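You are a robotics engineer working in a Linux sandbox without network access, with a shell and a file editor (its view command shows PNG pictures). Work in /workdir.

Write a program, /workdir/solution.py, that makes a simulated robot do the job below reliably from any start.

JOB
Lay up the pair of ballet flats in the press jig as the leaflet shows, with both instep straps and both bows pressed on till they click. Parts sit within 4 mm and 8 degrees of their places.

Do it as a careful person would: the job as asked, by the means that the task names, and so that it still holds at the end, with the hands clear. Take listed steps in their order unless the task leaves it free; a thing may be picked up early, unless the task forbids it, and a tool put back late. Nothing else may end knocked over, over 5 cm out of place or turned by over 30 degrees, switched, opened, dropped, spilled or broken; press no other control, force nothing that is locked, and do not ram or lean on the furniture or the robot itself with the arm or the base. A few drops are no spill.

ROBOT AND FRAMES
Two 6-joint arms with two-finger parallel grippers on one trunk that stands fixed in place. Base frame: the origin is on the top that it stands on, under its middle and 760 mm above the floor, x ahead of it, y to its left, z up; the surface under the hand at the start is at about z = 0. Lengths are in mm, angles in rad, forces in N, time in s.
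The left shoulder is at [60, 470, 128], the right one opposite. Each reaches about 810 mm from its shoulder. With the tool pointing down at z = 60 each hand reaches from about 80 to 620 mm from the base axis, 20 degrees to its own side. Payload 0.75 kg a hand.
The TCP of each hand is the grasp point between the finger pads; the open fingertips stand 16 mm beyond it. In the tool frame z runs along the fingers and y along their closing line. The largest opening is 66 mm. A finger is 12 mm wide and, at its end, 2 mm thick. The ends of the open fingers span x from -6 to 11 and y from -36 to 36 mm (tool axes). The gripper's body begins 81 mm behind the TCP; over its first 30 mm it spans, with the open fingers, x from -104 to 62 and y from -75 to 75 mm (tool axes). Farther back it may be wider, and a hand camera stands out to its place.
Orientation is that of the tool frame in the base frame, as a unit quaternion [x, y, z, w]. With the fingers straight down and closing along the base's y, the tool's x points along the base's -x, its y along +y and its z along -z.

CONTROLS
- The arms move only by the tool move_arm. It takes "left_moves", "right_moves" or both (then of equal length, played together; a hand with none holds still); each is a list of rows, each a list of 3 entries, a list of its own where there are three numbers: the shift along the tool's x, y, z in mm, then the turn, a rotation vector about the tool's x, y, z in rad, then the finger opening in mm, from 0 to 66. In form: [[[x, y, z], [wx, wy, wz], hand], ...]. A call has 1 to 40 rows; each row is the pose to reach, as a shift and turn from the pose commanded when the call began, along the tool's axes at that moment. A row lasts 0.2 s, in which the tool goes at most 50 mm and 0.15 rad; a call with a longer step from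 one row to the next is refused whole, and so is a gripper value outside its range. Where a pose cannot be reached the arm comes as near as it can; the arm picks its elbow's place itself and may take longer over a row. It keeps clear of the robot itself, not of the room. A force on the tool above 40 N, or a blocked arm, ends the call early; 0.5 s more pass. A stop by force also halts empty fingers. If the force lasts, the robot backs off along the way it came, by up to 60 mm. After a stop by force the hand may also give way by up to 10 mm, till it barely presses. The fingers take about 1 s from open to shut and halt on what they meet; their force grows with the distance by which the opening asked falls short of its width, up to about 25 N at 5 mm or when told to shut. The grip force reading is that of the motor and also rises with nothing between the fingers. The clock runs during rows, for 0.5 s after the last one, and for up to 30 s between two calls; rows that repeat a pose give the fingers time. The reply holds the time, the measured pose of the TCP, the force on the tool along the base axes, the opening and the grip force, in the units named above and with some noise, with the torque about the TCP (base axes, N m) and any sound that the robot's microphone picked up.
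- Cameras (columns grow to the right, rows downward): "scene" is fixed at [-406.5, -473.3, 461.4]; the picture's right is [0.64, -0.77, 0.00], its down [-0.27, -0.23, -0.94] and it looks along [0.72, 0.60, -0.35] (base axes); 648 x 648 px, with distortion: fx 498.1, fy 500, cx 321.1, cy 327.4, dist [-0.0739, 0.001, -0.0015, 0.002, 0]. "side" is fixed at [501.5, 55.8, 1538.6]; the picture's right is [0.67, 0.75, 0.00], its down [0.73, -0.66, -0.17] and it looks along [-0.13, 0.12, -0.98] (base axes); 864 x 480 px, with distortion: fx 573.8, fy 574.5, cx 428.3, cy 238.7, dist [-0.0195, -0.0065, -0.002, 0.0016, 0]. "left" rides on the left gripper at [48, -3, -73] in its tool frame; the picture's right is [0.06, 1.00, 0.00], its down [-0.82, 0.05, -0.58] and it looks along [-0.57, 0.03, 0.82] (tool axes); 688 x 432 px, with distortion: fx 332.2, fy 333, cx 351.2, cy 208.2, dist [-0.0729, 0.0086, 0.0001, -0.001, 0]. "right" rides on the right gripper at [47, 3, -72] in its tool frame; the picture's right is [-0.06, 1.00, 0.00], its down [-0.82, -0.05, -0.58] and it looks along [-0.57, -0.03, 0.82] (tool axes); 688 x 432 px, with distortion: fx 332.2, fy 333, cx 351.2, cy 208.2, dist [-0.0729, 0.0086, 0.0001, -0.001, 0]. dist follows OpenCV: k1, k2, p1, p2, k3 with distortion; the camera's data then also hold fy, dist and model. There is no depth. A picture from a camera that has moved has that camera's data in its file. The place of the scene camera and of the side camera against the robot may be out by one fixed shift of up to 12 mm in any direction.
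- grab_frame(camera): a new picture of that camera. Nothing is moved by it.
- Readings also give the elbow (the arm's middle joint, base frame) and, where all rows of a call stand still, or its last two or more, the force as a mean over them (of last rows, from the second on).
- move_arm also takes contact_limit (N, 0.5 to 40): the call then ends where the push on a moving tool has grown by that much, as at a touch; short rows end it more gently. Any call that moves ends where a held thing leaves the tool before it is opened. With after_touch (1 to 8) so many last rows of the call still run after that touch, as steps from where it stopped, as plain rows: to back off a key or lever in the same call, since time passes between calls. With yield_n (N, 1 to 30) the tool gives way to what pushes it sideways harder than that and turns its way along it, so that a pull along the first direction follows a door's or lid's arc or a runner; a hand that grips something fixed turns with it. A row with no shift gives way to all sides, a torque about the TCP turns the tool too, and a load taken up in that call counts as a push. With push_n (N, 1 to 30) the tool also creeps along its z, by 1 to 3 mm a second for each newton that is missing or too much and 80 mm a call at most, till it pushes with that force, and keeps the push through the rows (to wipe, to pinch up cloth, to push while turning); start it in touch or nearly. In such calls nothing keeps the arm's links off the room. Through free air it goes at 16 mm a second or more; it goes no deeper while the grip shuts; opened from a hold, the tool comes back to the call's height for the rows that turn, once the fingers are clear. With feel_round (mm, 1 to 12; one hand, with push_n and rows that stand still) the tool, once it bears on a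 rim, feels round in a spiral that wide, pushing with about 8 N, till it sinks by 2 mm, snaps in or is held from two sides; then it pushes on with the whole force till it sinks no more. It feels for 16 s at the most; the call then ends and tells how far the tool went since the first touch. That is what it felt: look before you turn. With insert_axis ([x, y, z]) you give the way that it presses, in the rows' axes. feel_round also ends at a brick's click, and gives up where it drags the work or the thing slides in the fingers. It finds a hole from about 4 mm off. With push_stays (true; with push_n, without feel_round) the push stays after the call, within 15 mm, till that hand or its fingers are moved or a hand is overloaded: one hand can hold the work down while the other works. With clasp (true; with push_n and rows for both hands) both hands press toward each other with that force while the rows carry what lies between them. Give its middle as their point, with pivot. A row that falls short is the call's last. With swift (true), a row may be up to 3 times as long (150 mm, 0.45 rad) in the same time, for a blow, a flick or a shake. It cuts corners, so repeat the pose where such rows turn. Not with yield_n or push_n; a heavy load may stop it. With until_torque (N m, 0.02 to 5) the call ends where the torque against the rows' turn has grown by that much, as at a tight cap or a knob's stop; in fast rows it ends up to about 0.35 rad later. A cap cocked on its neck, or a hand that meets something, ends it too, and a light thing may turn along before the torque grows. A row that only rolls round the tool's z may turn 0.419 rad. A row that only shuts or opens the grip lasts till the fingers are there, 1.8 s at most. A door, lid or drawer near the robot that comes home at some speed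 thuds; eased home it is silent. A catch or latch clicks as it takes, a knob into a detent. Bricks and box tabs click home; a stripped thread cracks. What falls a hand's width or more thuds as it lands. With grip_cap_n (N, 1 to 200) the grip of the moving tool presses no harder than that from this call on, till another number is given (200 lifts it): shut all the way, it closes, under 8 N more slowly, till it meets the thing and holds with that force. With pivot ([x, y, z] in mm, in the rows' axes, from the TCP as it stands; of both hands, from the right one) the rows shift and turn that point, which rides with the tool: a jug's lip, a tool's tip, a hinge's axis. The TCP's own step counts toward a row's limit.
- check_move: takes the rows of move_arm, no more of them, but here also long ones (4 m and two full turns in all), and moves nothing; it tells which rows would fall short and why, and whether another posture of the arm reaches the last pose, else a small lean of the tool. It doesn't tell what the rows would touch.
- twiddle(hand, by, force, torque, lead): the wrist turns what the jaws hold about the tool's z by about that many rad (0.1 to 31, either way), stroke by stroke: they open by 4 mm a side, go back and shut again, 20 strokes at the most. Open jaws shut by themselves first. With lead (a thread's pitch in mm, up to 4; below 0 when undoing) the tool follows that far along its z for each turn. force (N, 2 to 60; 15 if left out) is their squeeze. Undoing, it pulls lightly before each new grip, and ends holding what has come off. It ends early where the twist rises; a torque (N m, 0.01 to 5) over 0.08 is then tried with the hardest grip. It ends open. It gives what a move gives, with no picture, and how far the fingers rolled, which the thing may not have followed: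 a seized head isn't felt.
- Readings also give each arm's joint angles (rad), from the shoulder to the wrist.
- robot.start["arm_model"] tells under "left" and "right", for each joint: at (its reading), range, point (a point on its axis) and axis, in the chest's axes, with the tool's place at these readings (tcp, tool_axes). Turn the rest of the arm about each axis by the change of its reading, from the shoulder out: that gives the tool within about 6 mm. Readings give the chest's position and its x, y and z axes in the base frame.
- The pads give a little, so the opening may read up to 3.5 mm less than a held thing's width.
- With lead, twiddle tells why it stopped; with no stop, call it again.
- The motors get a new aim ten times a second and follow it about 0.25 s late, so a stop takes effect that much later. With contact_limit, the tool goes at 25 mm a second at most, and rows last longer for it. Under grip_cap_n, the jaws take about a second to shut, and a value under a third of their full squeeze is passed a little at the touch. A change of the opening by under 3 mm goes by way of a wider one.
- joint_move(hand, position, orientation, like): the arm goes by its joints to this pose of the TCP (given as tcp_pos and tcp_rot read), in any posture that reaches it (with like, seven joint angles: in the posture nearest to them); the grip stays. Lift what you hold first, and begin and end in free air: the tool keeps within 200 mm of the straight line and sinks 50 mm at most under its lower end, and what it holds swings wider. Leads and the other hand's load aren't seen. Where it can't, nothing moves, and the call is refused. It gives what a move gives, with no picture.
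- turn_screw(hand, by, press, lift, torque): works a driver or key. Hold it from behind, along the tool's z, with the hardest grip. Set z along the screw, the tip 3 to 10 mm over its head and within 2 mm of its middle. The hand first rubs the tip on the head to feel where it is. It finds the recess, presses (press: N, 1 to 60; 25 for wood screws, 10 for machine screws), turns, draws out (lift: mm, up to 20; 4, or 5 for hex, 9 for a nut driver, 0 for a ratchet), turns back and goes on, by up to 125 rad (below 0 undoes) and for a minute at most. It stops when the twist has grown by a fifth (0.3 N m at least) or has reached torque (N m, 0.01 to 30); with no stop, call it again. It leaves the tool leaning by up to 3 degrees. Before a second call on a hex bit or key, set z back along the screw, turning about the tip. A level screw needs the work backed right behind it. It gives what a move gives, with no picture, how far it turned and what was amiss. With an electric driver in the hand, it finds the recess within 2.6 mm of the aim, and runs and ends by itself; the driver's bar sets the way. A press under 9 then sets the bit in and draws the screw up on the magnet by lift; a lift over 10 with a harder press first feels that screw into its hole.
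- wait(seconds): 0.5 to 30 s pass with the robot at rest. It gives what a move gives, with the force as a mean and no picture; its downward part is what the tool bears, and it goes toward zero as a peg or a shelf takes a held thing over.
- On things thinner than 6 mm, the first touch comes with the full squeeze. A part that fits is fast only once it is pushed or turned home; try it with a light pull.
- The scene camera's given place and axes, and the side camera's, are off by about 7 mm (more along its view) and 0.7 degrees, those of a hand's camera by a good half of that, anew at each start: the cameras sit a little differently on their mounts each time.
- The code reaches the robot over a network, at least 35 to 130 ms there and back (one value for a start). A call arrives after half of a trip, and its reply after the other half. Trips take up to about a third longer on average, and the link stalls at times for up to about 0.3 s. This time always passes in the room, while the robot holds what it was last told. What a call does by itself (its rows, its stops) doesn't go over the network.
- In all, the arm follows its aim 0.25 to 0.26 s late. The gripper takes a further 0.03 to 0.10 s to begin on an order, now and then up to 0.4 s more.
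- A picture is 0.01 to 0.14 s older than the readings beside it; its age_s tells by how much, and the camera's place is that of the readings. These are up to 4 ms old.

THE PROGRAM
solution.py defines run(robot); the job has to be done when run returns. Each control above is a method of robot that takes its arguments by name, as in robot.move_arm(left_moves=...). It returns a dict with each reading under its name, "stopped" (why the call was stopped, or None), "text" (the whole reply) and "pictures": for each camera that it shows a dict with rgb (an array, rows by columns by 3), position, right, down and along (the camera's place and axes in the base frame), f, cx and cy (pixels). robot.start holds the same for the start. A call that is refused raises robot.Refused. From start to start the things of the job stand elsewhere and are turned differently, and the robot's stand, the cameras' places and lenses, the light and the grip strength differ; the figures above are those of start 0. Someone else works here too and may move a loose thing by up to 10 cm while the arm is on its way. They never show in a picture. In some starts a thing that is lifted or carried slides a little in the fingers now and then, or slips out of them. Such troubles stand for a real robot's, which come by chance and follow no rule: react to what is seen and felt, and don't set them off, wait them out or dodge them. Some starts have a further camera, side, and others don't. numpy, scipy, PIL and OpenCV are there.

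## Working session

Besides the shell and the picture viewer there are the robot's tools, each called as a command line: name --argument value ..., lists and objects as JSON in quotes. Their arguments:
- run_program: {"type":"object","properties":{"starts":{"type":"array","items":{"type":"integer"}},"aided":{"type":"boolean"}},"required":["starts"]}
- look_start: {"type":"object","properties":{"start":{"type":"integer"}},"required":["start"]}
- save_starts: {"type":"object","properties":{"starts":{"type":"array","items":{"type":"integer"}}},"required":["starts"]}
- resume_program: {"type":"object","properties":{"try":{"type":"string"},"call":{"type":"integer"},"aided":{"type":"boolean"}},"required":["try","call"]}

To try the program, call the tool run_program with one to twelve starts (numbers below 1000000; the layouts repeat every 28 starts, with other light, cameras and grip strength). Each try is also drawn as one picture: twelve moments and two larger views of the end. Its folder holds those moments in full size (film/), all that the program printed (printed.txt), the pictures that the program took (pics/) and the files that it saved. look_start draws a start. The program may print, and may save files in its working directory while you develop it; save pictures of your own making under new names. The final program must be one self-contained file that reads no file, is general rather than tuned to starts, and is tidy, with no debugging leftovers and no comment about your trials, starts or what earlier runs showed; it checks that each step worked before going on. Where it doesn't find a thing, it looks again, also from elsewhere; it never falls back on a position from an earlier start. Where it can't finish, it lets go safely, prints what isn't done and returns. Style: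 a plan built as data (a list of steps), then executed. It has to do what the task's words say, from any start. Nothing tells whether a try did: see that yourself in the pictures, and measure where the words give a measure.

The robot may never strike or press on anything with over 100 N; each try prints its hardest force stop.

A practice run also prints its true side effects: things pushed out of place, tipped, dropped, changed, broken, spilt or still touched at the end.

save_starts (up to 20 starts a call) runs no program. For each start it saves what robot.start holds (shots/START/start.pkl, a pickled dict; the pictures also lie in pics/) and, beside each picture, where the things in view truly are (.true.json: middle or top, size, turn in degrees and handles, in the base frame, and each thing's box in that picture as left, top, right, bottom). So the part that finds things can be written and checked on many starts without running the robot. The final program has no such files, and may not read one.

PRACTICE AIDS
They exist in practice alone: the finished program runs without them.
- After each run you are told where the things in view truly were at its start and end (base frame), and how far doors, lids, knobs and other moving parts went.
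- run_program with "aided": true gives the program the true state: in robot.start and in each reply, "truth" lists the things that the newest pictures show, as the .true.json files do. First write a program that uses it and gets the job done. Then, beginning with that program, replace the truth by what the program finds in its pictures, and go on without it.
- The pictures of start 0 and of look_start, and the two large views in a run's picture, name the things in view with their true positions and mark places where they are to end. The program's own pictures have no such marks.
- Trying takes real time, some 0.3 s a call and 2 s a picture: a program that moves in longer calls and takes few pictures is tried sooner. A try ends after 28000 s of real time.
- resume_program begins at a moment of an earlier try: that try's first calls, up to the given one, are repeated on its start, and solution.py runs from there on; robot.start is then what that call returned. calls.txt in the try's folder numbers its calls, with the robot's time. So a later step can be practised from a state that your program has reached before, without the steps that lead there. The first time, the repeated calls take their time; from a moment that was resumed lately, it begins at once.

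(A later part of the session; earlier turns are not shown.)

```bash
cd /workdir && cat src/j_arm.py src/k_grips.py; cat mk.py devwrap.py
```

```text
# ---------------------------------------------------------------- moving an arm

FINGERTIP = np.array([3.0, 0.0, 15.7])
WIDE_OPEN = 66.0
JOINTS = np.arange(6)
# By how much each joint comes to rest beyond its order when it has turned forwards (first row) or backwards, and by
# how much more the shoulder does so for each mm that the arm reaches out.
JOINT_LAG = np.array([[-1, -4, 1, -3, -6, -2.7], [1.3, -1, 15.6, 3.7, 4, 2.8]]) / 1e3
SHOULDER_LAG = np.outer([20.5, 72], JOINTS == 1) / 1e6
RUN_UP = np.array([0.012, 0.016, 0.018, 0.022, 0.016, 0.024])


class Mishap(Exception):
    """A step did not go as it should, and may be tried again."""


class Refusal(Mishap):
    """The robot has refused a move."""


class NotFound(Mishap):
    """A thing has been sought all over the bench in vain."""


def down(x, y, z, yaw=0.0, tilt=0.0):
    """A pose with the fingers downwards; the camera looks towards the yaw, and the tilt swings the tips that way."""
    return pose((x, y, z), rot_z(yaw) @ rot_y(-tilt) @ TOOL_DOWN)


def raised(T, by):
    return pose(T[:3, 3] + [0, 0, by], T[:3, :3])


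def drawn_back(T, by):
    """A pose of the tool moved up, as steeply as can be while the fingers slide along what lies between them."""
    return pose(T[:3, 3] + by * unit([0, 0, 1] - T[2, 1] * T[:3, 1]), T[:3, :3])


class Arm:
    """One arm. Its joints stick and lag, so exact poses are always approached the same way, from above."""

    def __init__(self, robot, world, hand):
        self.robot, self.world, self.hand = robot, world, hand
        self.load, self.hold, self.held_width = None, None, 0.0
        self.parked, self.at_rest, self.refused = False, False, []
        self.backwards, self.trims = np.zeros(6, int), np.zeros((2, 6))
        self.read(robot.start)
        self.given_mount = inv(self.reading) @ given_pose(robot.start["pictures"][hand])

    def listen(self, reply):
        heard = " ".join(line for line in reply["text"].lower().splitlines() if line.startswith("heard"))
        for word in re.findall(r"snap|click|pop", heard):
            self.world.clicked = word != "pop"
            self.world.popped |= word == "pop"
        return reply

    def read(self, reply):
        self.listen(reply)
        rotation = Rotation.from_quat(reply[self.hand + "_tcp_rot"]).as_matrix()
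        self.reading = pose(reply[self.hand + "_tcp_pos"], rotation)
        self.q, self.at_rest = inverse(self.hand, self.reading), False
        self.width = reply[self.hand + "_gripper_width"]
        self.push = reply[self.hand + "_wrist_force"][2]

    def picture(self):
        """A picture that belongs to the last readings."""
        if not self.at_rest:
            self.wait(0.5)
        return self.listen(self.robot.grab_frame(camera=self.hand))["pictures"][self.hand]

    def wait(self, seconds):
        self.read(self.robot.wait(seconds=seconds))
        self.at_rest = True

    @property
    def tool(self):
        return self.world.tool(self.hand, self.q)

    @property
    def holds_load(self):
        return self.width > self.held_width - 4

    def joints(self, T):
        q = self.world.joints(self.hand, T)
        if joint_room(q) < -0.02:
            raise Mishap(f"a pose is out of the {self.hand} arm's reach")
        return q

    def set_opening(self, opening):
        row = [[0, 0, 0], [0, 0, 0], float(np.clip(opening, 0, WIDE_OPEN))]
        self.read(self.robot.move_arm(**{self.hand + "_moves": [row]}))

    def order(self, q):
        T = forward(self.hand, q)
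        try:
            reply = self.robot.joint_move(hand=self.hand, position=T[:3, 3].tolist(), like=np.insert(q, 2, 0).tolist(),
                                          orientation=Rotation.from_matrix(T[:3, :3]).as_quat().tolist())
        except self.robot.Refused as refusal:
            self.refused.append(q)
            raise Refusal(f"a move was refused ({refusal})") from None
        self.read(reply)
        self.parked, self.refused = False, [other for other in self.refused if np.abs(q - other).max() > 0.08]
        if reply["stopped"]:
            raise Mishap(f"a move was stopped ({reply['stopped']})")

    def lags(self, q):
        reach = np.linalg.norm(forward(self.hand, q)[:2, 3] - shoulder(self.hand)[:2])
        return JOINT_LAG + SHOULDER_LAG * reach + self.trims

    def send(self, goal):
        """Orders the joints so that they come to rest at these readings."""
        self.backwards = np.where(np.abs(goal - self.q) > 0.004, goal < self.q, self.backwards)
        self.order(goal - self.lags(goal)[self.backwards, JOINTS])

    def swing(self, goal):
        """Sends the joints on a long way; in stages, if that is refused as one move."""
        try:
            self.send(goal)
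        except Refusal:
            for q in np.linspace(self.q, goal, 5)[1:]:
                self.send(q)

    def allows(self, q, margin=0.0):
        """Whether a posture is within the joints' ranges and unlike any that has been refused."""
        return joint_room(q) > margin and all(np.abs(q - other).max() > 0.08 for other in self.refused)

    def within_reach(self, T, radius=None):
        """The joint readings for a pose in free air, drawn towards the middle of the arm's range as far as need be."""
        out = T[:2, 3] - shoulder(self.hand)[:2]
        distance = np.linalg.norm(out)
        for r in np.linspace(min(distance, radius or distance), 300, 40):
            q = self.world.joints(self.hand, pose([*(T[:2, 3] + out * (r / distance - 1)), T[2, 3]], T[:3, :3]))
            if q is not None:
                q[5] = np.clip(q[5], JOINT_LOW[5] + 0.01, JOINT_HIGH[5] - 0.01)
                if self.allows(q) and room_for_arm(self.world, self.hand, q, finger_balls(self.width)) > 0:
                    return q
        return None

    def rooms(self, postures):
        """How far the arm and its load are from everything else in each of these postures."""
        balls = finger_balls(self.width)
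        if self.load:
            balls = np.vstack([balls, load_balls(self.load, self.load.pose)])
        things = [thing for thing in self.world.things if not thing.holder]
        return np.array([min(room_for_arm(self.world, self.hand, q, balls) + 10,
                             room_among(things, placed(self.world.tool(self.hand, q), np.vstack([balls, BODY_BALLS]))))
                         for q in postures])

    def way_is_clear(self, start, end, margin):
        """Whether a move by the joints keeps this far from everything, or at least gains room towards its middle."""
        room = self.rooms(np.linspace(start, end, 2 + int(np.abs(end - start).max() / 0.06)))
        ramp = np.arange(len(room)) * margin / 5 - 3
        return (room >= np.minimum(margin, np.minimum(room[0] + ramp, room[-1] + ramp[::-1]))).all()

    def ways_to(self, goal):
        """Rows of postures that lead to a goal, ever higher up and nearer to the arm's base."""
        yield [goal]
        ends = [self.world.tool(self.hand, q) for q in (self.q, goal)]
        above = [self.within_reach(raised(T, max(100 - T[2, 3], 0))) for T in ends]
        for height, radius in ((100, None), (130, None), (170, None), (150, 380), (230, 380), (300, 300), (340, 240)):
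            first, last = (self.within_reach(raised(T, max(height - T[2, 3], 0)), radius) for T in ends)
            for way in ([last], [first], [first, last], [above[0], first, last, above[1]]):
                if all(q is not None for q in way):
                    yield way + [goal]

    def travel(self, goal):
        """Goes to these joint readings by the lowest way that is clear."""
        for margin in (22.0, 8.0):
            for way in self.ways_to(goal):
                if all(self.way_is_clear(a, b, margin) for a, b in zip([self.q] + way, way)):
                    for q in way:
                        self.swing(q)
                    return
        raise Mishap(f"the {self.hand} arm finds no clear way")

    def go_near(self, T):
        """Goes to a pose in free air, or as near to it as reach and room allow."""
        for lift in range(0, 150, 10):
            goal = self.within_reach(raised(T, lift))
            if goal is not None and self.rooms([goal])[0] > 9:
                return self.travel(goal)
        raise Mishap(f"a pose is out of the {self.hand} arm's reach")

    def approach(self, T, from_afar=False):
        """Comes down to a pose with a short run-up in every joint, and learns by how much the joints lag there."""
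        q = self.joints(T)
        back = np.linalg.solve(jacobian(self.hand, q), np.r_[T[2, :3], 0, 0, 0]) * 20
        back = np.where(back > 0.003, 1, -1) * np.clip(np.abs(back), RUN_UP, 0.15)
        if from_afar:
            self.trims *= 0.5
        (self.travel if from_afar else self.send)(q + back)
        self.send(q)
        self.wait(0.8)
        self.trims[self.backwards, JOINTS] += 0.7 * (self.q - q)
        self.trims = np.clip(self.trims, -0.02, 0.02)

    def lower(self, T):
        self.send(self.joints(T))

    def rise(self, by):
        """Draws back upwards; first the joints take up their slack, so that all of them set off together."""
        goal = self.within_reach(drawn_back(self.tool, by))
        if goal is None:
            raise Mishap(f"the {self.hand} arm cannot rise")
        forwards, backwards = self.lags(self.q)
        share = 0.5 - np.clip((goal - self.q) / 0.02, -0.42, 0.42)
        self.order(self.q - forwards - share * (backwards - forwards))
        self.send(goal)

    def park(self):
        if not self.parked:
            self.go_near(down(260, 470 * SIDE[self.hand], 300))
            self.parked = True


# ---------------------------------------------------------------- where parts go and how they are held

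# For each kind: what it lies on, its place there for the left shoe, and the height below which no fingertip can go.
Seat = collections.namedtuple("Seat", "base x y z stop")
SEATS = {
    "heel": Seat("jig", HEEL_X, NEST[1], 10.0, 15.5),
    "sole": Seat("jig", *NEST, 18.0, 18.0),
    "shank": Seat("sole", SHANK_X, -0.2, 3.2, 7.0),
    "cushion": Seat("sole", CUSHION_X, -0.4, 3.2, 7.0),
    "insole": Seat("sole", 0, 0, 7.0, 13.2),
    "gel": Seat("insole", GEL_X, 0, 0, 2.7),
    "upper": Seat("sole", 0, 0, 9.7, 14.0),
    "strap": Seat("upper", *LEDGES, LEDGE_TOP, 10.0),
    "bow": Seat("upper", *STUD, STUD_TOP, 22.0),
}
COVERS = {"sole": ("heel",), "insole": ("shank", "cushion"), "upper": ("sole", "insole", "gel")}
SNAPPING = ("strap", "bow")

# Where the fingertips go on a left part, how high they may be at most, the turn of their closing line from the part's
# y, the width that they meet, and by how much they open beyond it. The first grip of each kind is for laying it in; the
# others only serve to fetch it.
Grip = collections.namedtuple("Grip", "x y z top turn width gape", defaults=(12,))
GRIPS = {
    "heel": [Grip(7, 0, 1.8, 5.5, 0, 45.6), Grip(0, 0, 1.0, 5.5, np.pi / 2, 49.6)],
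    "sole": [Grip(-25, 1.8, 2.6, 5.5, 0.03, 50.4), Grip(-62, 0, 2.6, 5.5, 0, 51.0)],
    "shank": [Grip(0, 0, -1.5, 1, 0, 11.4), Grip(0, 0, -2, 1, np.pi / 2, 54)],
    "cushion": [Grip(0, 0, -1.6, 2.5, 0, 33.6), Grip(0, 0, -2, 2.5, np.pi / 2, 41.9)],
    "insole": [Grip(-25, 1.8, -2.2, 1.5, 0.03, 43.1), Grip(-62, 0, -2.2, 1.5, 0, 44.3)],
    "gel": [Grip(0, 0, 0.3, 4, 0, 23.1), Grip(0, 0, 0, 4, np.pi / 2, 28.9)],
    "upper": [Grip(-34, 1.3, 10.0, 22, 0.02, 42.2), Grip(-62, 0, 10.0, 28, 0, 44.3)],
    "strap": [Grip(0, 0, 4.0, 12, 0, 54.8), Grip(0, 0, 22, 27, np.pi / 2, 11.8)],
    "bow": [Grip(0, 0, 1.5, 6, 0, 36.3), Grip(0, 0, 1.0, 6, np.pi / 2, 10.6)],
}
# A part that has toppled about its y is turned up about the line between the fingers, which lies this high in it.
AXLE_HEIGHT = {"sole": 6.5, "insole": 1.2, "upper": 10.0, "strap": 6.0, "bow": 4.4}
TILTS = np.radians([0, 8, -8, 16, -16, 26, -26])
TURNING_TILTS = np.radians([-42, -36, -28, -16, 0, 20, 50])
Hold = collections.namedtuple("Hold", "cost arm grip tool")


def place_of(kind, side):
    """Where a part belongs, in the frame of what it lies on."""
    seat = SEATS[kind]
    return flat(seat.x, seat.y * side, seat.z)


def toppled_grip(thing, grip):
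    """What becomes of a grip when the part has toppled; one on its side is held by the wall that is uppermost."""
    if thing.topple in ON_SIDE:
        wall = thing.points[np.abs(thing.points[:, 0] - grip.x) < 8]
        _, y, z = wall[wall[:, 2] > wall[:, 2].max() - 10].T
        return Grip(grip.x, thing.side * (y.min() + y.max()) / 2, z.max() - 10, z.max() - 6, 0, np.ptp(y), 16)
    x, y, z = carry(lie_of(thing.kind, thing.side, thing.topple), (grip.x, grip.y * thing.side, AXLE_HEIGHT[thing.kind]))
    return grip._replace(x=x, y=y * thing.side, z=z - 4.2, top=z, turn=-grip.turn)


def grips_of(thing):
    grips = GRIPS[thing.kind]
    return [toppled_grip(thing, grip) for grip in grips if grip.turn < 1] if thing.topple else grips


def tool_on_part(thing, grip, flip, tilt):
    """The tool's pose in the part's frame."""
    return down(grip.x, grip.y * thing.side, grip.z + 5 * abs(np.sin(tilt)), grip.turn * thing.side + flip, tilt) @ pose(-FINGERTIP)


def neighbours(world, thing, T):
    return [other for other in world.things if other is not thing and not other.holder and gap(other.pose, T) < 330]


def free_grip(world, thing, grip):
    """The grip, moved up as far as what lies under the fingertips makes needful; and narrower, if that is a ledge."""
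    tips = [(x, y * (grip.width / 2 + out), 0) for out in (1.5, 4, 7.5) for x in (-4, 0, 4) for y in (1, -1)]
    tips = carry(thing.pose @ tool_on_part(thing, grip, 0, 0) @ pose(FINGERTIP), tips)
    lifts = np.maximum(ground(neighbours(world, thing, thing.pose), tips) + 0.2 - tips[:, 2], 0).reshape(3, -1).max(1)
    return grip._replace(z=grip.z + lifts.max(), gape=6.5 if lifts[2] < lifts[1] - 1 else grip.gape)


def holds_of(arms, thing, grips):
    """The ways in which the arms could take hold of a thing where it lies, the cheapest first."""
    holds, tilts = [], TURNING_TILTS if thing.topple and thing.topple not in ON_SIDE else TILTS
    for wanted in grips:
        grip = free_grip(arms[0].world, thing, wanted)
        for arm, flip, tilt in itertools.product(arms, (0, np.pi), tilts):
            tool = tool_on_part(thing, grip, flip, tilt)
            cost = 3 * (abs(tilt) + np.pi - lean(thing.pose @ tool)) + 5 * max(grip.z - grip.top, 0)
            cost += min(grip.z - wanted.z, 3) ** 2 / 4 + 4 * (abs(grip.x) > 40) + 4 * thing.failed_grips.count((grip.x, grip.turn))
            holds.append(Hold(cost + pose_cost(arm, thing, thing.pose @ tool, grip.width + grip.gape), arm, grip, tool))
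    return sorted((hold for hold in holds if hold.cost < np.inf), key=lambda hold: hold.cost)


def pose_cost(arm, thing, T, opening, among_things=True):
    """How awkward a pose of the tool is: near the end of the arm's range, or close to other things."""
    world, hand = arm.world, arm.hand
    q, above = world.joints(hand, T), world.joints(hand, raised(T, 40))
< truncated lines 313-369 >
...nces = [thing_distance(other, points) for other in world.things if other is not thing]
    distances += [np.linalg.norm(points[:, :2] - around[:2], axis=1) - 70 for around in world.lost.values()]
    room = np.min(distances + [cell_distance(world, arm.hand, points) for arm in arms], axis=0).reshape(5, -1).min(0)
    reach = np.array([np.hypot(x - shoulder(arm.hand)[0], y - shoulder(arm.hand)[1]) for arm in arms])
    cost = np.maximum(90 - room, 0) / 10 + reach.max(0) / 100 + 0.1 * np.abs(yaw)
    fitting = np.flatnonzero((room > 44) & (reach.min(0) > 220) & (reach.max(0) < 570))
    return [(cost[k], flat(x[k], y[k], 0, yaw[k])) for k in fitting[np.argsort(cost[fitting])]]


def best_relay(holds, thing, layers):
    """One of these holds, and a pose on a free spot to which it brings a thing so that one of the layers reaches it."""
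    options = []
    for arm in {hold.arm.hand: hold.arm for hold in holds}.values():
        own = sorted((hold for hold in holds if hold.arm is arm), key=lambda hold: hold.cost + ways_to_lie(thing, hold)[0][0])[:6]
        spots = free_spots([arm] if arm in layers or thing.topple else [arm, layers[0]], thing)
        for cost, spot in spots[:20] + spots[20::len(spots) // 20 + 1]:
            choice = best_transfer(own, thing, spot, True)
            if choice:
                options.append((cost + choice[0].cost, choice[0], spot @ choice[1]))
    if not options:
        raise Mishap(f"the {thing.kind} cannot be fetched from where it lies")
    return min(options, key=lambda option: option[0])[1:]
# mk.py final | mk.py STEPS [RESUME] [extra file / settings]
import sys,glob,os
src=''.join(open(f).read() for f in sorted(glob.glob('/workdir/src/*.py')))
if sys.argv[1]=='final': open('/workdir/solution.py','w').write(src)
else:
    res=eval(sys.argv[2]) if len(sys.argv)>2 else None
    extra=''.join((open(a).read() if os.path.exists(a) else a)+'\n' for a in sys.argv[3:])
    open('/workdir/solution.py','w').write(src+f'\nSTEPS={int(sys.argv[1])}\nRESUME={res!r}\n'+open('/workdir/devwrap.py').read()+'\n'+extra)


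# ================= dev only
import pickle, time, os, sys, traceback
np.set_printoptions(precision=2, suppress=True, linewidth=220)
NAMES = {'low heel': 'heel', 'steel shank': 'shank', 'forefoot cushion': 'cushion', 'gel heel pad': 'gel', 'instep strap': 'strap', 'white bow': 'bow'}
class Spy:
    def __init__(s, robot):
        s.robot, s.start, s.Refused, s.log, s.n, s.truth, s.sight, s.npic = robot, robot.start, robot.Refused, [], 0, None, None, 0
        s.worker, s.step, s.dropped = None, None, {}
        s.dice = np.random.default_rng(int(abs(robot.start['left_tcp_pos'][0] * 1000 + robot.start['right_tcp_pos'][1] * 10)) + globals().get('SEED', 0))
    def __getattr__(s, name):
        if name.startswith('__'): raise AttributeError(name)
        def call(**kw):
            s.flush()
            s.n += 1
            try: r = getattr(s.robot, name)(**kw)
            except s.Refused as e:
                s.log.append((name, kw, str(e))); print('   REFUSED', s.n, name, e); raise
            if r.get('truth'): s.truth = r['truth']
            if name == 'grab_frame' and 'heard' in r['text']: print('   !! heard in picture', s.n)
            c = dict(r)
            if name == 'grab_frame':
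                s.npic += 1
                c['pictures'] = {k: dict(v, rgb=cv2.imencode('.jpg', v['rgb'][..., ::-1], [1, 97, cv2.IMWRITE_JPEG_SAMPLING_FACTOR, cv2.IMWRITE_JPEG_SAMPLING_FACTOR_444])[1]) for k, v in r['pictures'].items()}
            else:
                extra = [l for l in r['text'].split('\n') if not l.startswith(('left_', 'right_', 'chest', 'clock', 'left joints', 'right joints', 'truth', 'stops so far'))]
                if extra or r['stopped']: print('   !!', s.n, name, extra or r['stopped'])
            s.log.append((name, kw, c))
            return r
        return call
    def flush(s):
        if s.sight is not None:
            S, n, tag = s.sight; s.sight = None
            print(f'   pic{n} c{s.n} {tag} ' + ' '.join(f"{t.kind}{'*' if t is S.load else ''}:{f.quality:.2f}/{f.count}/{f.surprise:.0f}/{f.jump:.0f}" for t, f in S.fits.items()))
            if DRAW: RECORDS.append(record(S, n, tag, s))
            if DRAW: cv2.imwrite(f'o{n:03d}.jpg', overlay_of(S, f'{n} {tag}'), [1, 90])
RECORDS = []
def record(S, n, tag, spy):
    items = []
    for t in S.things:
        if S.share_shown(t) > 0.02:
            f = S.fits.get(t); items.append(dict(kind=t.kind, side=t.side, topple=t.topple, T=S.expected(t), q=f.quality if f else 0, n=f.count if f else 0, held=bool(t.holder), sur=getattr(f, 'surprise', 99), covered=t.covered))
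    return dict(n=n, call=spy.n, tag=tag, cast=S.cast, mount=S.world.mounts[S.hand], opening=S.opening, items=items, camera=S.camera)
def overlay_of(S, txt):
    im = np.ascontiguousarray(np.clip(S.picture.rgb[..., ::-1], 0, 255).astype(np.uint8))
    for t, f in S.fits.items():
        if f.count:
            for u in S.picture.pixels(carry(f.pose, f.marks.points))[::2]:
                cv2.circle(im, (int(u[0] * 8), int(u[1] * 8)), 5, (0, 255, 255) if t is S.load else (0, 255, 0), -1, cv2.LINE_AA, 3)
    im = cv2.rotate(im, cv2.ROTATE_180); cv2.putText(im, txt, (5, 20), 0, 0.6, (0, 255, 255), 2); return im
DRAW = True
VERBOSE = True
_look, _send, _open = Worker.look, Arm.send, Arm.set_opening
def look(self, arm, *a, **k):
    S = _look(self, arm, *a, **k); S.load = arm.load; S.cast = self.casts[arm.hand]; S.opening = arm.width; self.robot.sight = (S, self.robot.npic, sys._getframe(1).f_code.co_name + '<' + sys._getframe(2).f_code.co_name); return S
def send(self, q):
    try: _send(self, q)
    finally:
        if VERBOSE and sys._getframe(1).f_code.co_name in ('lower', 'rise'):
            T = self.tool; want = self.world.tool(self.hand, q)
            print(f'     c{self.robot.n} {self.hand[0]} {sys._getframe(1).f_code.co_name:6s} tip', carry(T, FINGERTIP).round(1), 'off', (T[:3, 3] - want[:3, 3]).round(1), 'dq', ((self.q - q) * 1000).round().astype(int), f'F{self.push:.0f} w{self.width:.1f}')
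def opening(self, w):
    T0 = self.tool; _open(self, w)
    if VERBOSE: print(f'     c{self.robot.n} open {w:.0f} -> {self.width:.1f} moved', (self.tool[:3, 3] - T0[:3, 3]).round(1), f'F{self.push:.0f}')
_lose = World.lose
def lose(self, thing, around): print('   LOST', thing.kind, np.round(around)); _lose(self, thing, around)
def tell(t): return f'{t.kind}{t.side:+d} top{t.topple} {carry(t.pose, (0, 0, t.size[2] / 2)).round(1)} yaw {np.degrees(heading(t.pose)):.0f} lean {np.degrees(lean(t.pose)):.0f} q{t.quality:.2f}'
def truth_near(w, kind, p):
    c = [e for k, e in true_things(w.robot.truth) if k == kind]
    if not c or p is None: return ''
    e = min(c, key=lambda e: np.hypot(*(np.array(e['centre'][:2]) - p[:2])))
    return f"TRUE {e['centre']} {e['yaw'] + 90} tilt {e['tilt']}"
_search = Worker.search
def search(self, kind, side):
    n = self.robot.npic; had = list(self.known(kind)); t0 = time.process_time()
    try: return _search(self, kind, side)
    finally:
        self.robot.flush(); new = [t for t in self.known(kind) if t not in had]
        print('   SEARCH', kind, self.robot.npic - n, f'views cpu {time.process_time() - t0:.0f}:', *map(tell, new), truth_near(self, kind, new[0].pose[:3, 3] if new else self.world.lost.get(kind)))
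_strays = strays
def strays(sights, kind, side, within):
    out = _strays(sights, kind, side, within)
    if out: print('     strays', len(sights), *[tell(t) + ';' for t in out[:4]])
    return out
_relay = Worker.relay
def relay(self, thing, target): print('   RELAY', tell(thing)); _relay(self, thing, target)
_pick = Worker.pick
def pick(self, thing, hold):
    print('     hold', hold.arm.hand, f'cost {hold.cost:.1f}', np.round(hold.grip, 1).tolist(), 'lean %.0f' % np.degrees(np.pi - lean(thing.pose @ hold.tool)))
    w = self; d = w.robot.dice; hold.arm.doom = None
    if d.random() < (DROPS.get(thing.kind, 0) if isinstance(DROPS, dict) else DROPS) and getattr(w.robot, 'dropped', {}).get(w.robot.step, 0) < DROPS_A_STEP: hold.arm.doom = d.choice(DROP_AT)
    _pick(self, thing, hold)
World.lose, Worker.search, Worker.relay, Worker.pick = lose, search, relay, pick
DROPS, DROPS_A_STEP, DROP_AT = 0, 1, ['lift', 'lift', 'way', 'way', 'over']
def drop(arm, how):
    d = arm.robot.dice; arm.doom = None
    arm.robot.dropped = dict(getattr(arm.robot, 'dropped', {})); arm.robot.dropped[arm.robot.step] = arm.robot.dropped.get(arm.robot.step, 0) + 1
    T = arm.tool @ pose(FINGERTIP) @ pose(rotation=rot_y(d.normal() * (0.25 if arm.load.size[0] < 100 else 0.06))) @ pose(-FINGERTIP)
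    q = arm.within_reach(T)
    if q is not None: _send(arm, q)
    print('   DROP', arm.load.kind, how, carry(arm.tool, FINGERTIP).round())
    _open(arm, arm.width + 6); _open(arm, 0)
    raise Mishap('dropped on purpose')
_rise, _travel, _line_up = Arm.rise, Arm.travel, Worker.line_up
def rise(self, by):
    _rise(self, by)
    if self.load and getattr(self, 'doom', None) == 'lift': drop(self, 'lift')
def travel(self, goal):
    if self.load and getattr(self, 'doom', None) == 'way':
        T0, T1 = self.tool, self.world.tool(self.hand, goal); u = self.robot.dice.uniform(0.2, 1)
        T = self.world.tool(self.hand, self.q + u * (goal - self.q)); self.doom = None
        self.go_near(raised(T, max(0, 85 - T[2, 3]))); drop(self, 'way')
    _travel(self, goal)
def line_up(self, arm, aim, from_afar):
    _line_up(self, arm, aim, from_afar)
    if getattr(arm, 'doom', None) == 'over': drop(arm, 'over')
Arm.rise, Arm.travel, Worker.line_up = rise, travel, line_up
_appr = Arm.approach
def approach(self, T, *a, **k):
    _appr(self, T, *a, **k)
    if VERBOSE: print(f'     c{self.robot.n} approach off', (self.tool[:3, 3] - T[:3, 3]).round(1), 'yaw %.1f' % (1000 * wrap(heading(self.tool) - heading(T))), 'trim', (self.trims[self.backwards, JOINTS] * 1000).round().astype(int), f'F{self.push:.0f}')
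_sits = Worker.sits
def sits(self, thing, aim, slack, arm=None):
    n = self.robot.npic; r = _sits(self, thing, aim, slack, arm); self.robot.flush()
    print('   sits', thing.kind, r, self.robot.npic - n, '%.1f %.1f' % misfit(thing, thing.pose, aim.turned_to(thing).target), truth_near(self, thing.kind, thing.pose[:3, 3])); return r
Worker.sits = sits
Worker.look, Arm.send, Arm.set_opening, Arm.approach = look, send, opening, approach
def true_things(truth):
    out = []
    for t in truth or []:
        n = t['name']; k = NAMES.get(n) or n.split()[-1]
        out.append((k, t))
    return out
def show_truth(w, kind, side):
    t = w.laid.get((kind, side))
    if t is None or not w.robot.truth: return
    c = [e for k, e in true_things(w.robot.truth) if k == kind]
    if c:
        e = min(c, key=lambda e: np.hypot(*(np.array(e['centre'][:2]) - t.pose[:2, 3])))
        print('   TRUE', kind, e['centre'], 'yaw', e['yaw'], 'tilt', e.get('tilt'), e.get('foot_top_z'), 'est', t.pose[:3, 3].round(1), '%.1f %.1f' % (np.degrees(heading(t.pose)), np.degrees(lean(t.pose))))
def dump(w):
    spy = w.robot
    w.robot = None
    for a in w.arms.values(): a.robot = None
    b = {'worker': {k: v for k, v in w.__dict__.items() if k not in ('world', 'arms', 'laid')},
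         'world': {k: v for k, v in w.world.__dict__.items() if k != 'things'}, 'things': [t.__dict__ for t in w.world.things],
         'laid': {k: w.world.things.index(t) for k, t in w.laid.items() if t in w.world.things},
         'arms': {h: {k: v for k, v in a.__dict__.items() if k not in ('world', 'load', 'hold')} for h, a in w.arms.items()}, 'n': spy.n, 'npic': spy.npic}
    b = pickle.dumps(b)
    w.robot = spy
    for a in w.arms.values(): a.robot = spy
    return b
def restore(w, b):
    b = pickle.loads(b); spy = w.robot
    w.__dict__.update(b['worker']); w.world.__dict__.update(b['world']); w.world.things = []
    for d in b['things']:
        t = Thing(d['kind'], d['side'], d['pose']); t.__dict__.update(d); w.world.things.append(t)
    w.laid = {k: w.world.things[i] for k, i in b['laid'].items()}
    for h, a in w.arms.items(): a.__dict__.update(b['arms'][h]); a.robot = spy
    if not hasattr(w, 'v2'):
        for t in w.world.things:
            if t.kind == 'tray' and t.pose[1, 3] < 0 and abs(heading(t.pose)) < 1.5:
                _, sl = w.world.slot(t), np.zeros((6, len(w.world.covariance))); sl[:, w.world.slot(t)] = adjoint(flat(0, 0, 0, np.pi)); w.world.change_frame(t, t.pose @ flat(0, 0, 0, np.pi), sl, None)
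    w.robot = spy; spy.n, spy.npic = b['n'], b['npic']
SNAPS = {}
T0 = time.time()
def wrap_step(name):
    inner = getattr(Worker, name)
    def outer(w, step, slack):
        spy = w.robot; spy.flush()
        key = (step.kind, step.side) if name == 'lay' else tuple(step)
        if key not in SNAPS and name != 'survey': SNAPS[key] = dump(w)
        if spy.step != key: print(f"STEP {step.kind if name == 'lay' else name + ':' + step.kind} {step.side} call {spy.n} real {time.time() - T0:.0f} cpu {time.process_time():.0f}")
        spy.step = key
        out = inner(w, step, slack); spy.flush()
        if name == 'survey': print('STOCK', *[f'{t.kind}({t.pose[0,3]:.0f},{t.pose[1,3]:.0f})q{t.quality:.2f}' for t in w.world.things])
        if name == 'lay' and step not in out: show_truth(w, step.kind, step.side)
        if out and out != [step]: print('   THEN', '; '.join(map(told, out)))
        return out
    setattr(Worker, name, outer)
for name in ('survey', 'locate', 'lay', 'check', 'withdraw'): wrap_step(name)
def run(robot):
    spy = Spy(robot)
    if RESUME: spy.start = pickle.load(open(f'/workdir/runs/{RESUME[0]}/calls.pkl', 'rb'))['start']
    w = Worker(spy); w.v2 = True; plan = PLAN if STEPS >= 18 else PLAN[:STEPS + 3]
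    try:
        if RESUME:
            restore(w, pickle.load(open(f'/workdir/runs/{RESUME[0]}/snaps.pkl', 'rb'))[RESUME[1]])
            plan = plan[PLAN.index(Step(*(('lay',) + RESUME[1])[-3:])):]
            spy.log = [None] * spy.n
        if 'experiment' in globals():
            if not RESUME: carry_out(w, PLAN[:3])
            plan = experiment(w) or []
        left = carry_out(w, plan) + carry_out(w, [Step('withdraw')])
        if left: print('NOT DONE', '; '.join(map(told, left)))
        print(f'END call {spy.n} real {time.time() - T0:.0f} cpu {time.process_time():.0f}')
    except Exception:
        print(traceback.format_exc())
    finally:
        spy.flush()
        pickle.dump(SNAPS, open('snaps.pkl', 'wb')); pickle.dump(RECORDS, open('records.pkl', 'wb'))
        pickle.dump(dict(start=dict(spy.start, pictures={h: dict(spy.start['pictures'][h], rgb=None) for h in HANDS}), log=spy.log), open('calls.pkl', 'wb'))
_print = print
_out = open('log.txt', 'w', buffering=1)
def print(*a, **k):
    _print(*a, **k, file=_out)
    e = sys.exc_info()[1]
    if e is not None and not isinstance(e, Mishap) and sys._getframe(1).f_code.co_name == 'carry_out': _print(traceback.format_exc(), file=_out)
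```

```bash
cd /workdir && sed -n 88,160p src/k_grips.py; cat ed.py sm.py x2.py lg.sh
```

```text
            cost = 3 * (abs(tilt) + np.pi - lean(thing.pose @ tool)) + 5 * max(grip.z - grip.top, 0)
            cost += min(grip.z - wanted.z, 3) ** 2 / 4 + 4 * (abs(grip.x) > 40) + 4 * thing.failed_grips.count((grip.x, grip.turn))
            holds.append(Hold(cost + pose_cost(arm, thing, thing.pose @ tool, grip.width + grip.gape), arm, grip, tool))
    return sorted((hold for hold in holds if hold.cost < np.inf), key=lambda hold: hold.cost)


def pose_cost(arm, thing, T, opening, among_things=True):
    """How awkward a pose of the tool is: near the end of the arm's range, or close to other things."""
    world, hand = arm.world, arm.hand
    q, above = world.joints(hand, T), world.joints(hand, raised(T, 40))
    if not (arm.allows(q, 0.03) and arm.allows(above, 0.03)) or room_among([], placed(T, BODY_BALLS)) < 2:
        return np.inf
    fingers = finger_balls(min(opening, WIDE_OPEN))
    room = min(room_for_arm(world, hand, posture, fingers) for posture in (q, above))
    if room < 4:
        return np.inf
    cost = (max(30 - room, 0) / 12) ** 2 + max(1.1 - q[2], 0) ** 2 * 6 + max(q[2] - 2.5, 0) * 2
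    cost += max(abs(q[3]) - 1.2, 0) * 3 + max(0.7 - q[4], 0) * 6
    if among_things:
        cost += 1.5 * clash(neighbours(world, thing, T), placed(T, np.vstack([fingers[fingers[:, 2] < 10], BODY_BALLS])))
    return cost


def ways_to_lie(thing, hold):
    """How a held thing can be set down on a target, each with a cost; a toppled one as far turned up as can be."""
    if not thing.topple:
        return [(0, flat(0, 0, 0, turn)) for turn in ((0, np.pi) if thing.kind in SAME_TURNED_ROUND else (0,))]
    whole, ways = abs(sum(thing.topple)), []
    most_short = whole * 0.42 if thing.kind in HANDED else whole - 75
    for short, way in itertools.product(np.arange(0, most_short, 4), (1, -1)[:whole // 90]):
        lie = resting(thing.points, way * (short / whole - 1) * np.array(thing.topple))
        if room_among([], placed(lie @ hold.tool, BODY_BALLS)) > 2.5:
            ways.append((short / 3, lie))
    return ways[:12:4] or [(whole / 3 + 5, np.eye(4))]


def come_to_rest(thing):
    """The thing as it will lie once it has rolled onto its nearest face."""
    part = thing.on_nearest_face()
    return Thing(part.kind, part.side, flat(*thing.middle[:2], 0, heading(part.pose)), part.topple)


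def best_transfer(holds, thing, target, among_things=False):
    """The cheapest of these holds for bringing a thing to a target, and how the thing then lies on that."""
    options = []
    for hold in holds:
        for extra, lie in ways_to_lie(thing, hold):
            T = lie @ hold.tool
            cost = hold.cost + extra + pose_cost(hold.arm, thing, target @ T, hold.grip.width + hold.grip.gape, among_things)
            if cost < np.inf:
                options.append((hold._replace(cost=cost + 0.8 * (T[0, 0] > 0)), lie))
    return min(options, key=lambda option: option[0].cost, default=None)


def misfit(thing, T, target):
    """For a thing at T: how far its corners lie from their places in plan, and how high above them."""
    corners = load_balls(thing, T) - load_balls(thing, target)
    return np.linalg.norm(corners[:, :2], axis=1).max(), corners[:, 2].max()


def free_spots(arms, thing):
    """Poses on the bench that these arms reach and where a thing has room, each with a cost; the cheapest first."""
    world, (x, y, yaw) = arms[0].world, np.mgrid[70:451:20, -600:601:20, -2:2.1:2 / 3].reshape(3, -1)
    half = max(thing.size[0] / 2 - 35, 0)
    line = (x + 1j * y + np.exp(1j * yaw) * np.linspace(-half, half, 5)[:, None]).ravel()
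    points = np.c_[line.real, line.imag, np.full(len(line), 5.0)]
    distances = [thing_distance(other, points) for other in world.things if other is not thing]
    distances += [np.linalg.norm(points[:, :2] - around[:2], axis=1) - 70 for around in world.lost.values()]
    room = np.min(distances + [cell_distance(world, arm.hand, points) for arm in arms], axis=0).reshape(5, -1).min(0)
    reach = np.array([np.hypot(x - shoulder(arm.hand)[0], y - shoulder(arm.hand)[1]) for arm in arms])
    cost = np.maximum(90 - room, 0) / 10 + reach.max(0) / 100 + 0.1 * np.abs(yaw)
    fitting = np.flatnonzero((room > 44) & (reach.min(0) > 220) & (reach.max(0) < 570))
    return [(cost[k], flat(x[k], y[k], 0, yaw[k])) for k in fitting[np.argsort(cost[fitting])]]
def sub(f,a,b):
    s=open(f).read();assert s.count(a)==1,(f,a,s.count(a));open(f,'w').write(s.replace(a,b))
# sm.py run [width] [most] : the unusual lines of each start's log
import sys,glob,re
W=int(sys.argv[2]) if len(sys.argv)>2 else 170;M=int(sys.argv[3]) if len(sys.argv)>3 else 22
for d in sorted(glob.glob(f'runs/{sys.argv[1]}*')):
    print('==',d[5:]);step='';out=[];sit=None
    for l in open(d+'/log.txt'):
        l=l.rstrip().replace('np.float64','').replace('; the commanded pose is now the measured one','').replace(' (the readings are from after the stop)','')
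        if l.startswith('STEP'): step=' '.join(l.split()[1:3])+' c'+l.split()[4];continue
        if l.startswith('   sits'):
            p=l.split()
            if p[2]=='True' and p[3]=='2' and float(p[4])<1.7 and float(p[5])<1.8: continue
        elif l.startswith('     hold'):
            if float(l.split()[3])<6: continue
        elif l.startswith(('STOCK','     c','   pic','   TRUE','     strays')) or "['heard: snap']" in l and step.startswith(('strap','bow')): continue
        out.append(f' [{step}] '+l.strip()[:W])
    o=[l for k,l in enumerate(out) if l not in out[:k]]
    print('\n'.join(o[:M]))
_ways = ways_to_lie
WRONG = [False]
def ways_to_lie(thing, hold):
    if not WRONG[0]: return _ways(thing, hold)
    lie = resting(thing.points, np.pi / 2)
    return [(0, lie)] if room_among([], placed(lie @ hold.tool, BODY_BALLS)) > 2.5 else [(99, np.eye(4))]
def topple(w, thing):
    arms = list(w.arms.values()); WRONG[0] = True
    thing.topple = thing.topple or 4
    hold, spot = best_relay(holds_of(arms, thing, grips_of(thing)), thing, arms); WRONG[0] = False
    w.pick(thing, hold); w.put(hold.arm, Aim(BENCH, spot, 0)); w.release(hold.arm, spot)
    k = (thing.topple + 1) % 4
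    own = spot @ resting(points_of(thing.kind), thing.topple * np.pi / 2)
    new = Thing(thing.kind, 1, own @ inv(resting(points_of(thing.kind), k * np.pi / 2)), k); new.handled = True
    w.world.forget(thing); w.world.add(hold.arm.hand, hold.arm.q, new, spread(2, 1, 0.1, 0.05))
    for sight in itertools.islice(w.looks_round(hold.arm, new, [new]), 4):
        sight.follow(new, SLID); w.robot.flush(); print('   TOPPLED', tell(new), truth_near(w, new.kind, new.pose[:3, 3]))
    return new
def experiment(w):
    for kind, turns in (('bow', 2), ('strap', 1), ('heel', 1)):
        print('STEP', kind, 1, 'call', w.robot.n)
        try:
            thing = w.find(kind, 1)
            for _ in range(turns): thing = topple(w, thing)
            w.world.lose(thing, thing.pose[:3, 3])
            for _ in range(4):
                thing = w.find(kind, 1)
                if not thing.topple: break
                w.relay(thing, flat(320, 150, 30))
        except Mishap as m:
            print('MISHAP', m); w.recover()
# lg.sh run from-pattern lines
f=$(ls -d runs/$1* | tail -1)/log.txt
awk -v p="$2" '$0~p{f=1} f' $f | sed -e 's/look_with_load/lwl/; s/np.float64//g; s/the commanded pose is now the measured one//g' | cut -c1-${4:-190} | head -${3:-80}
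```

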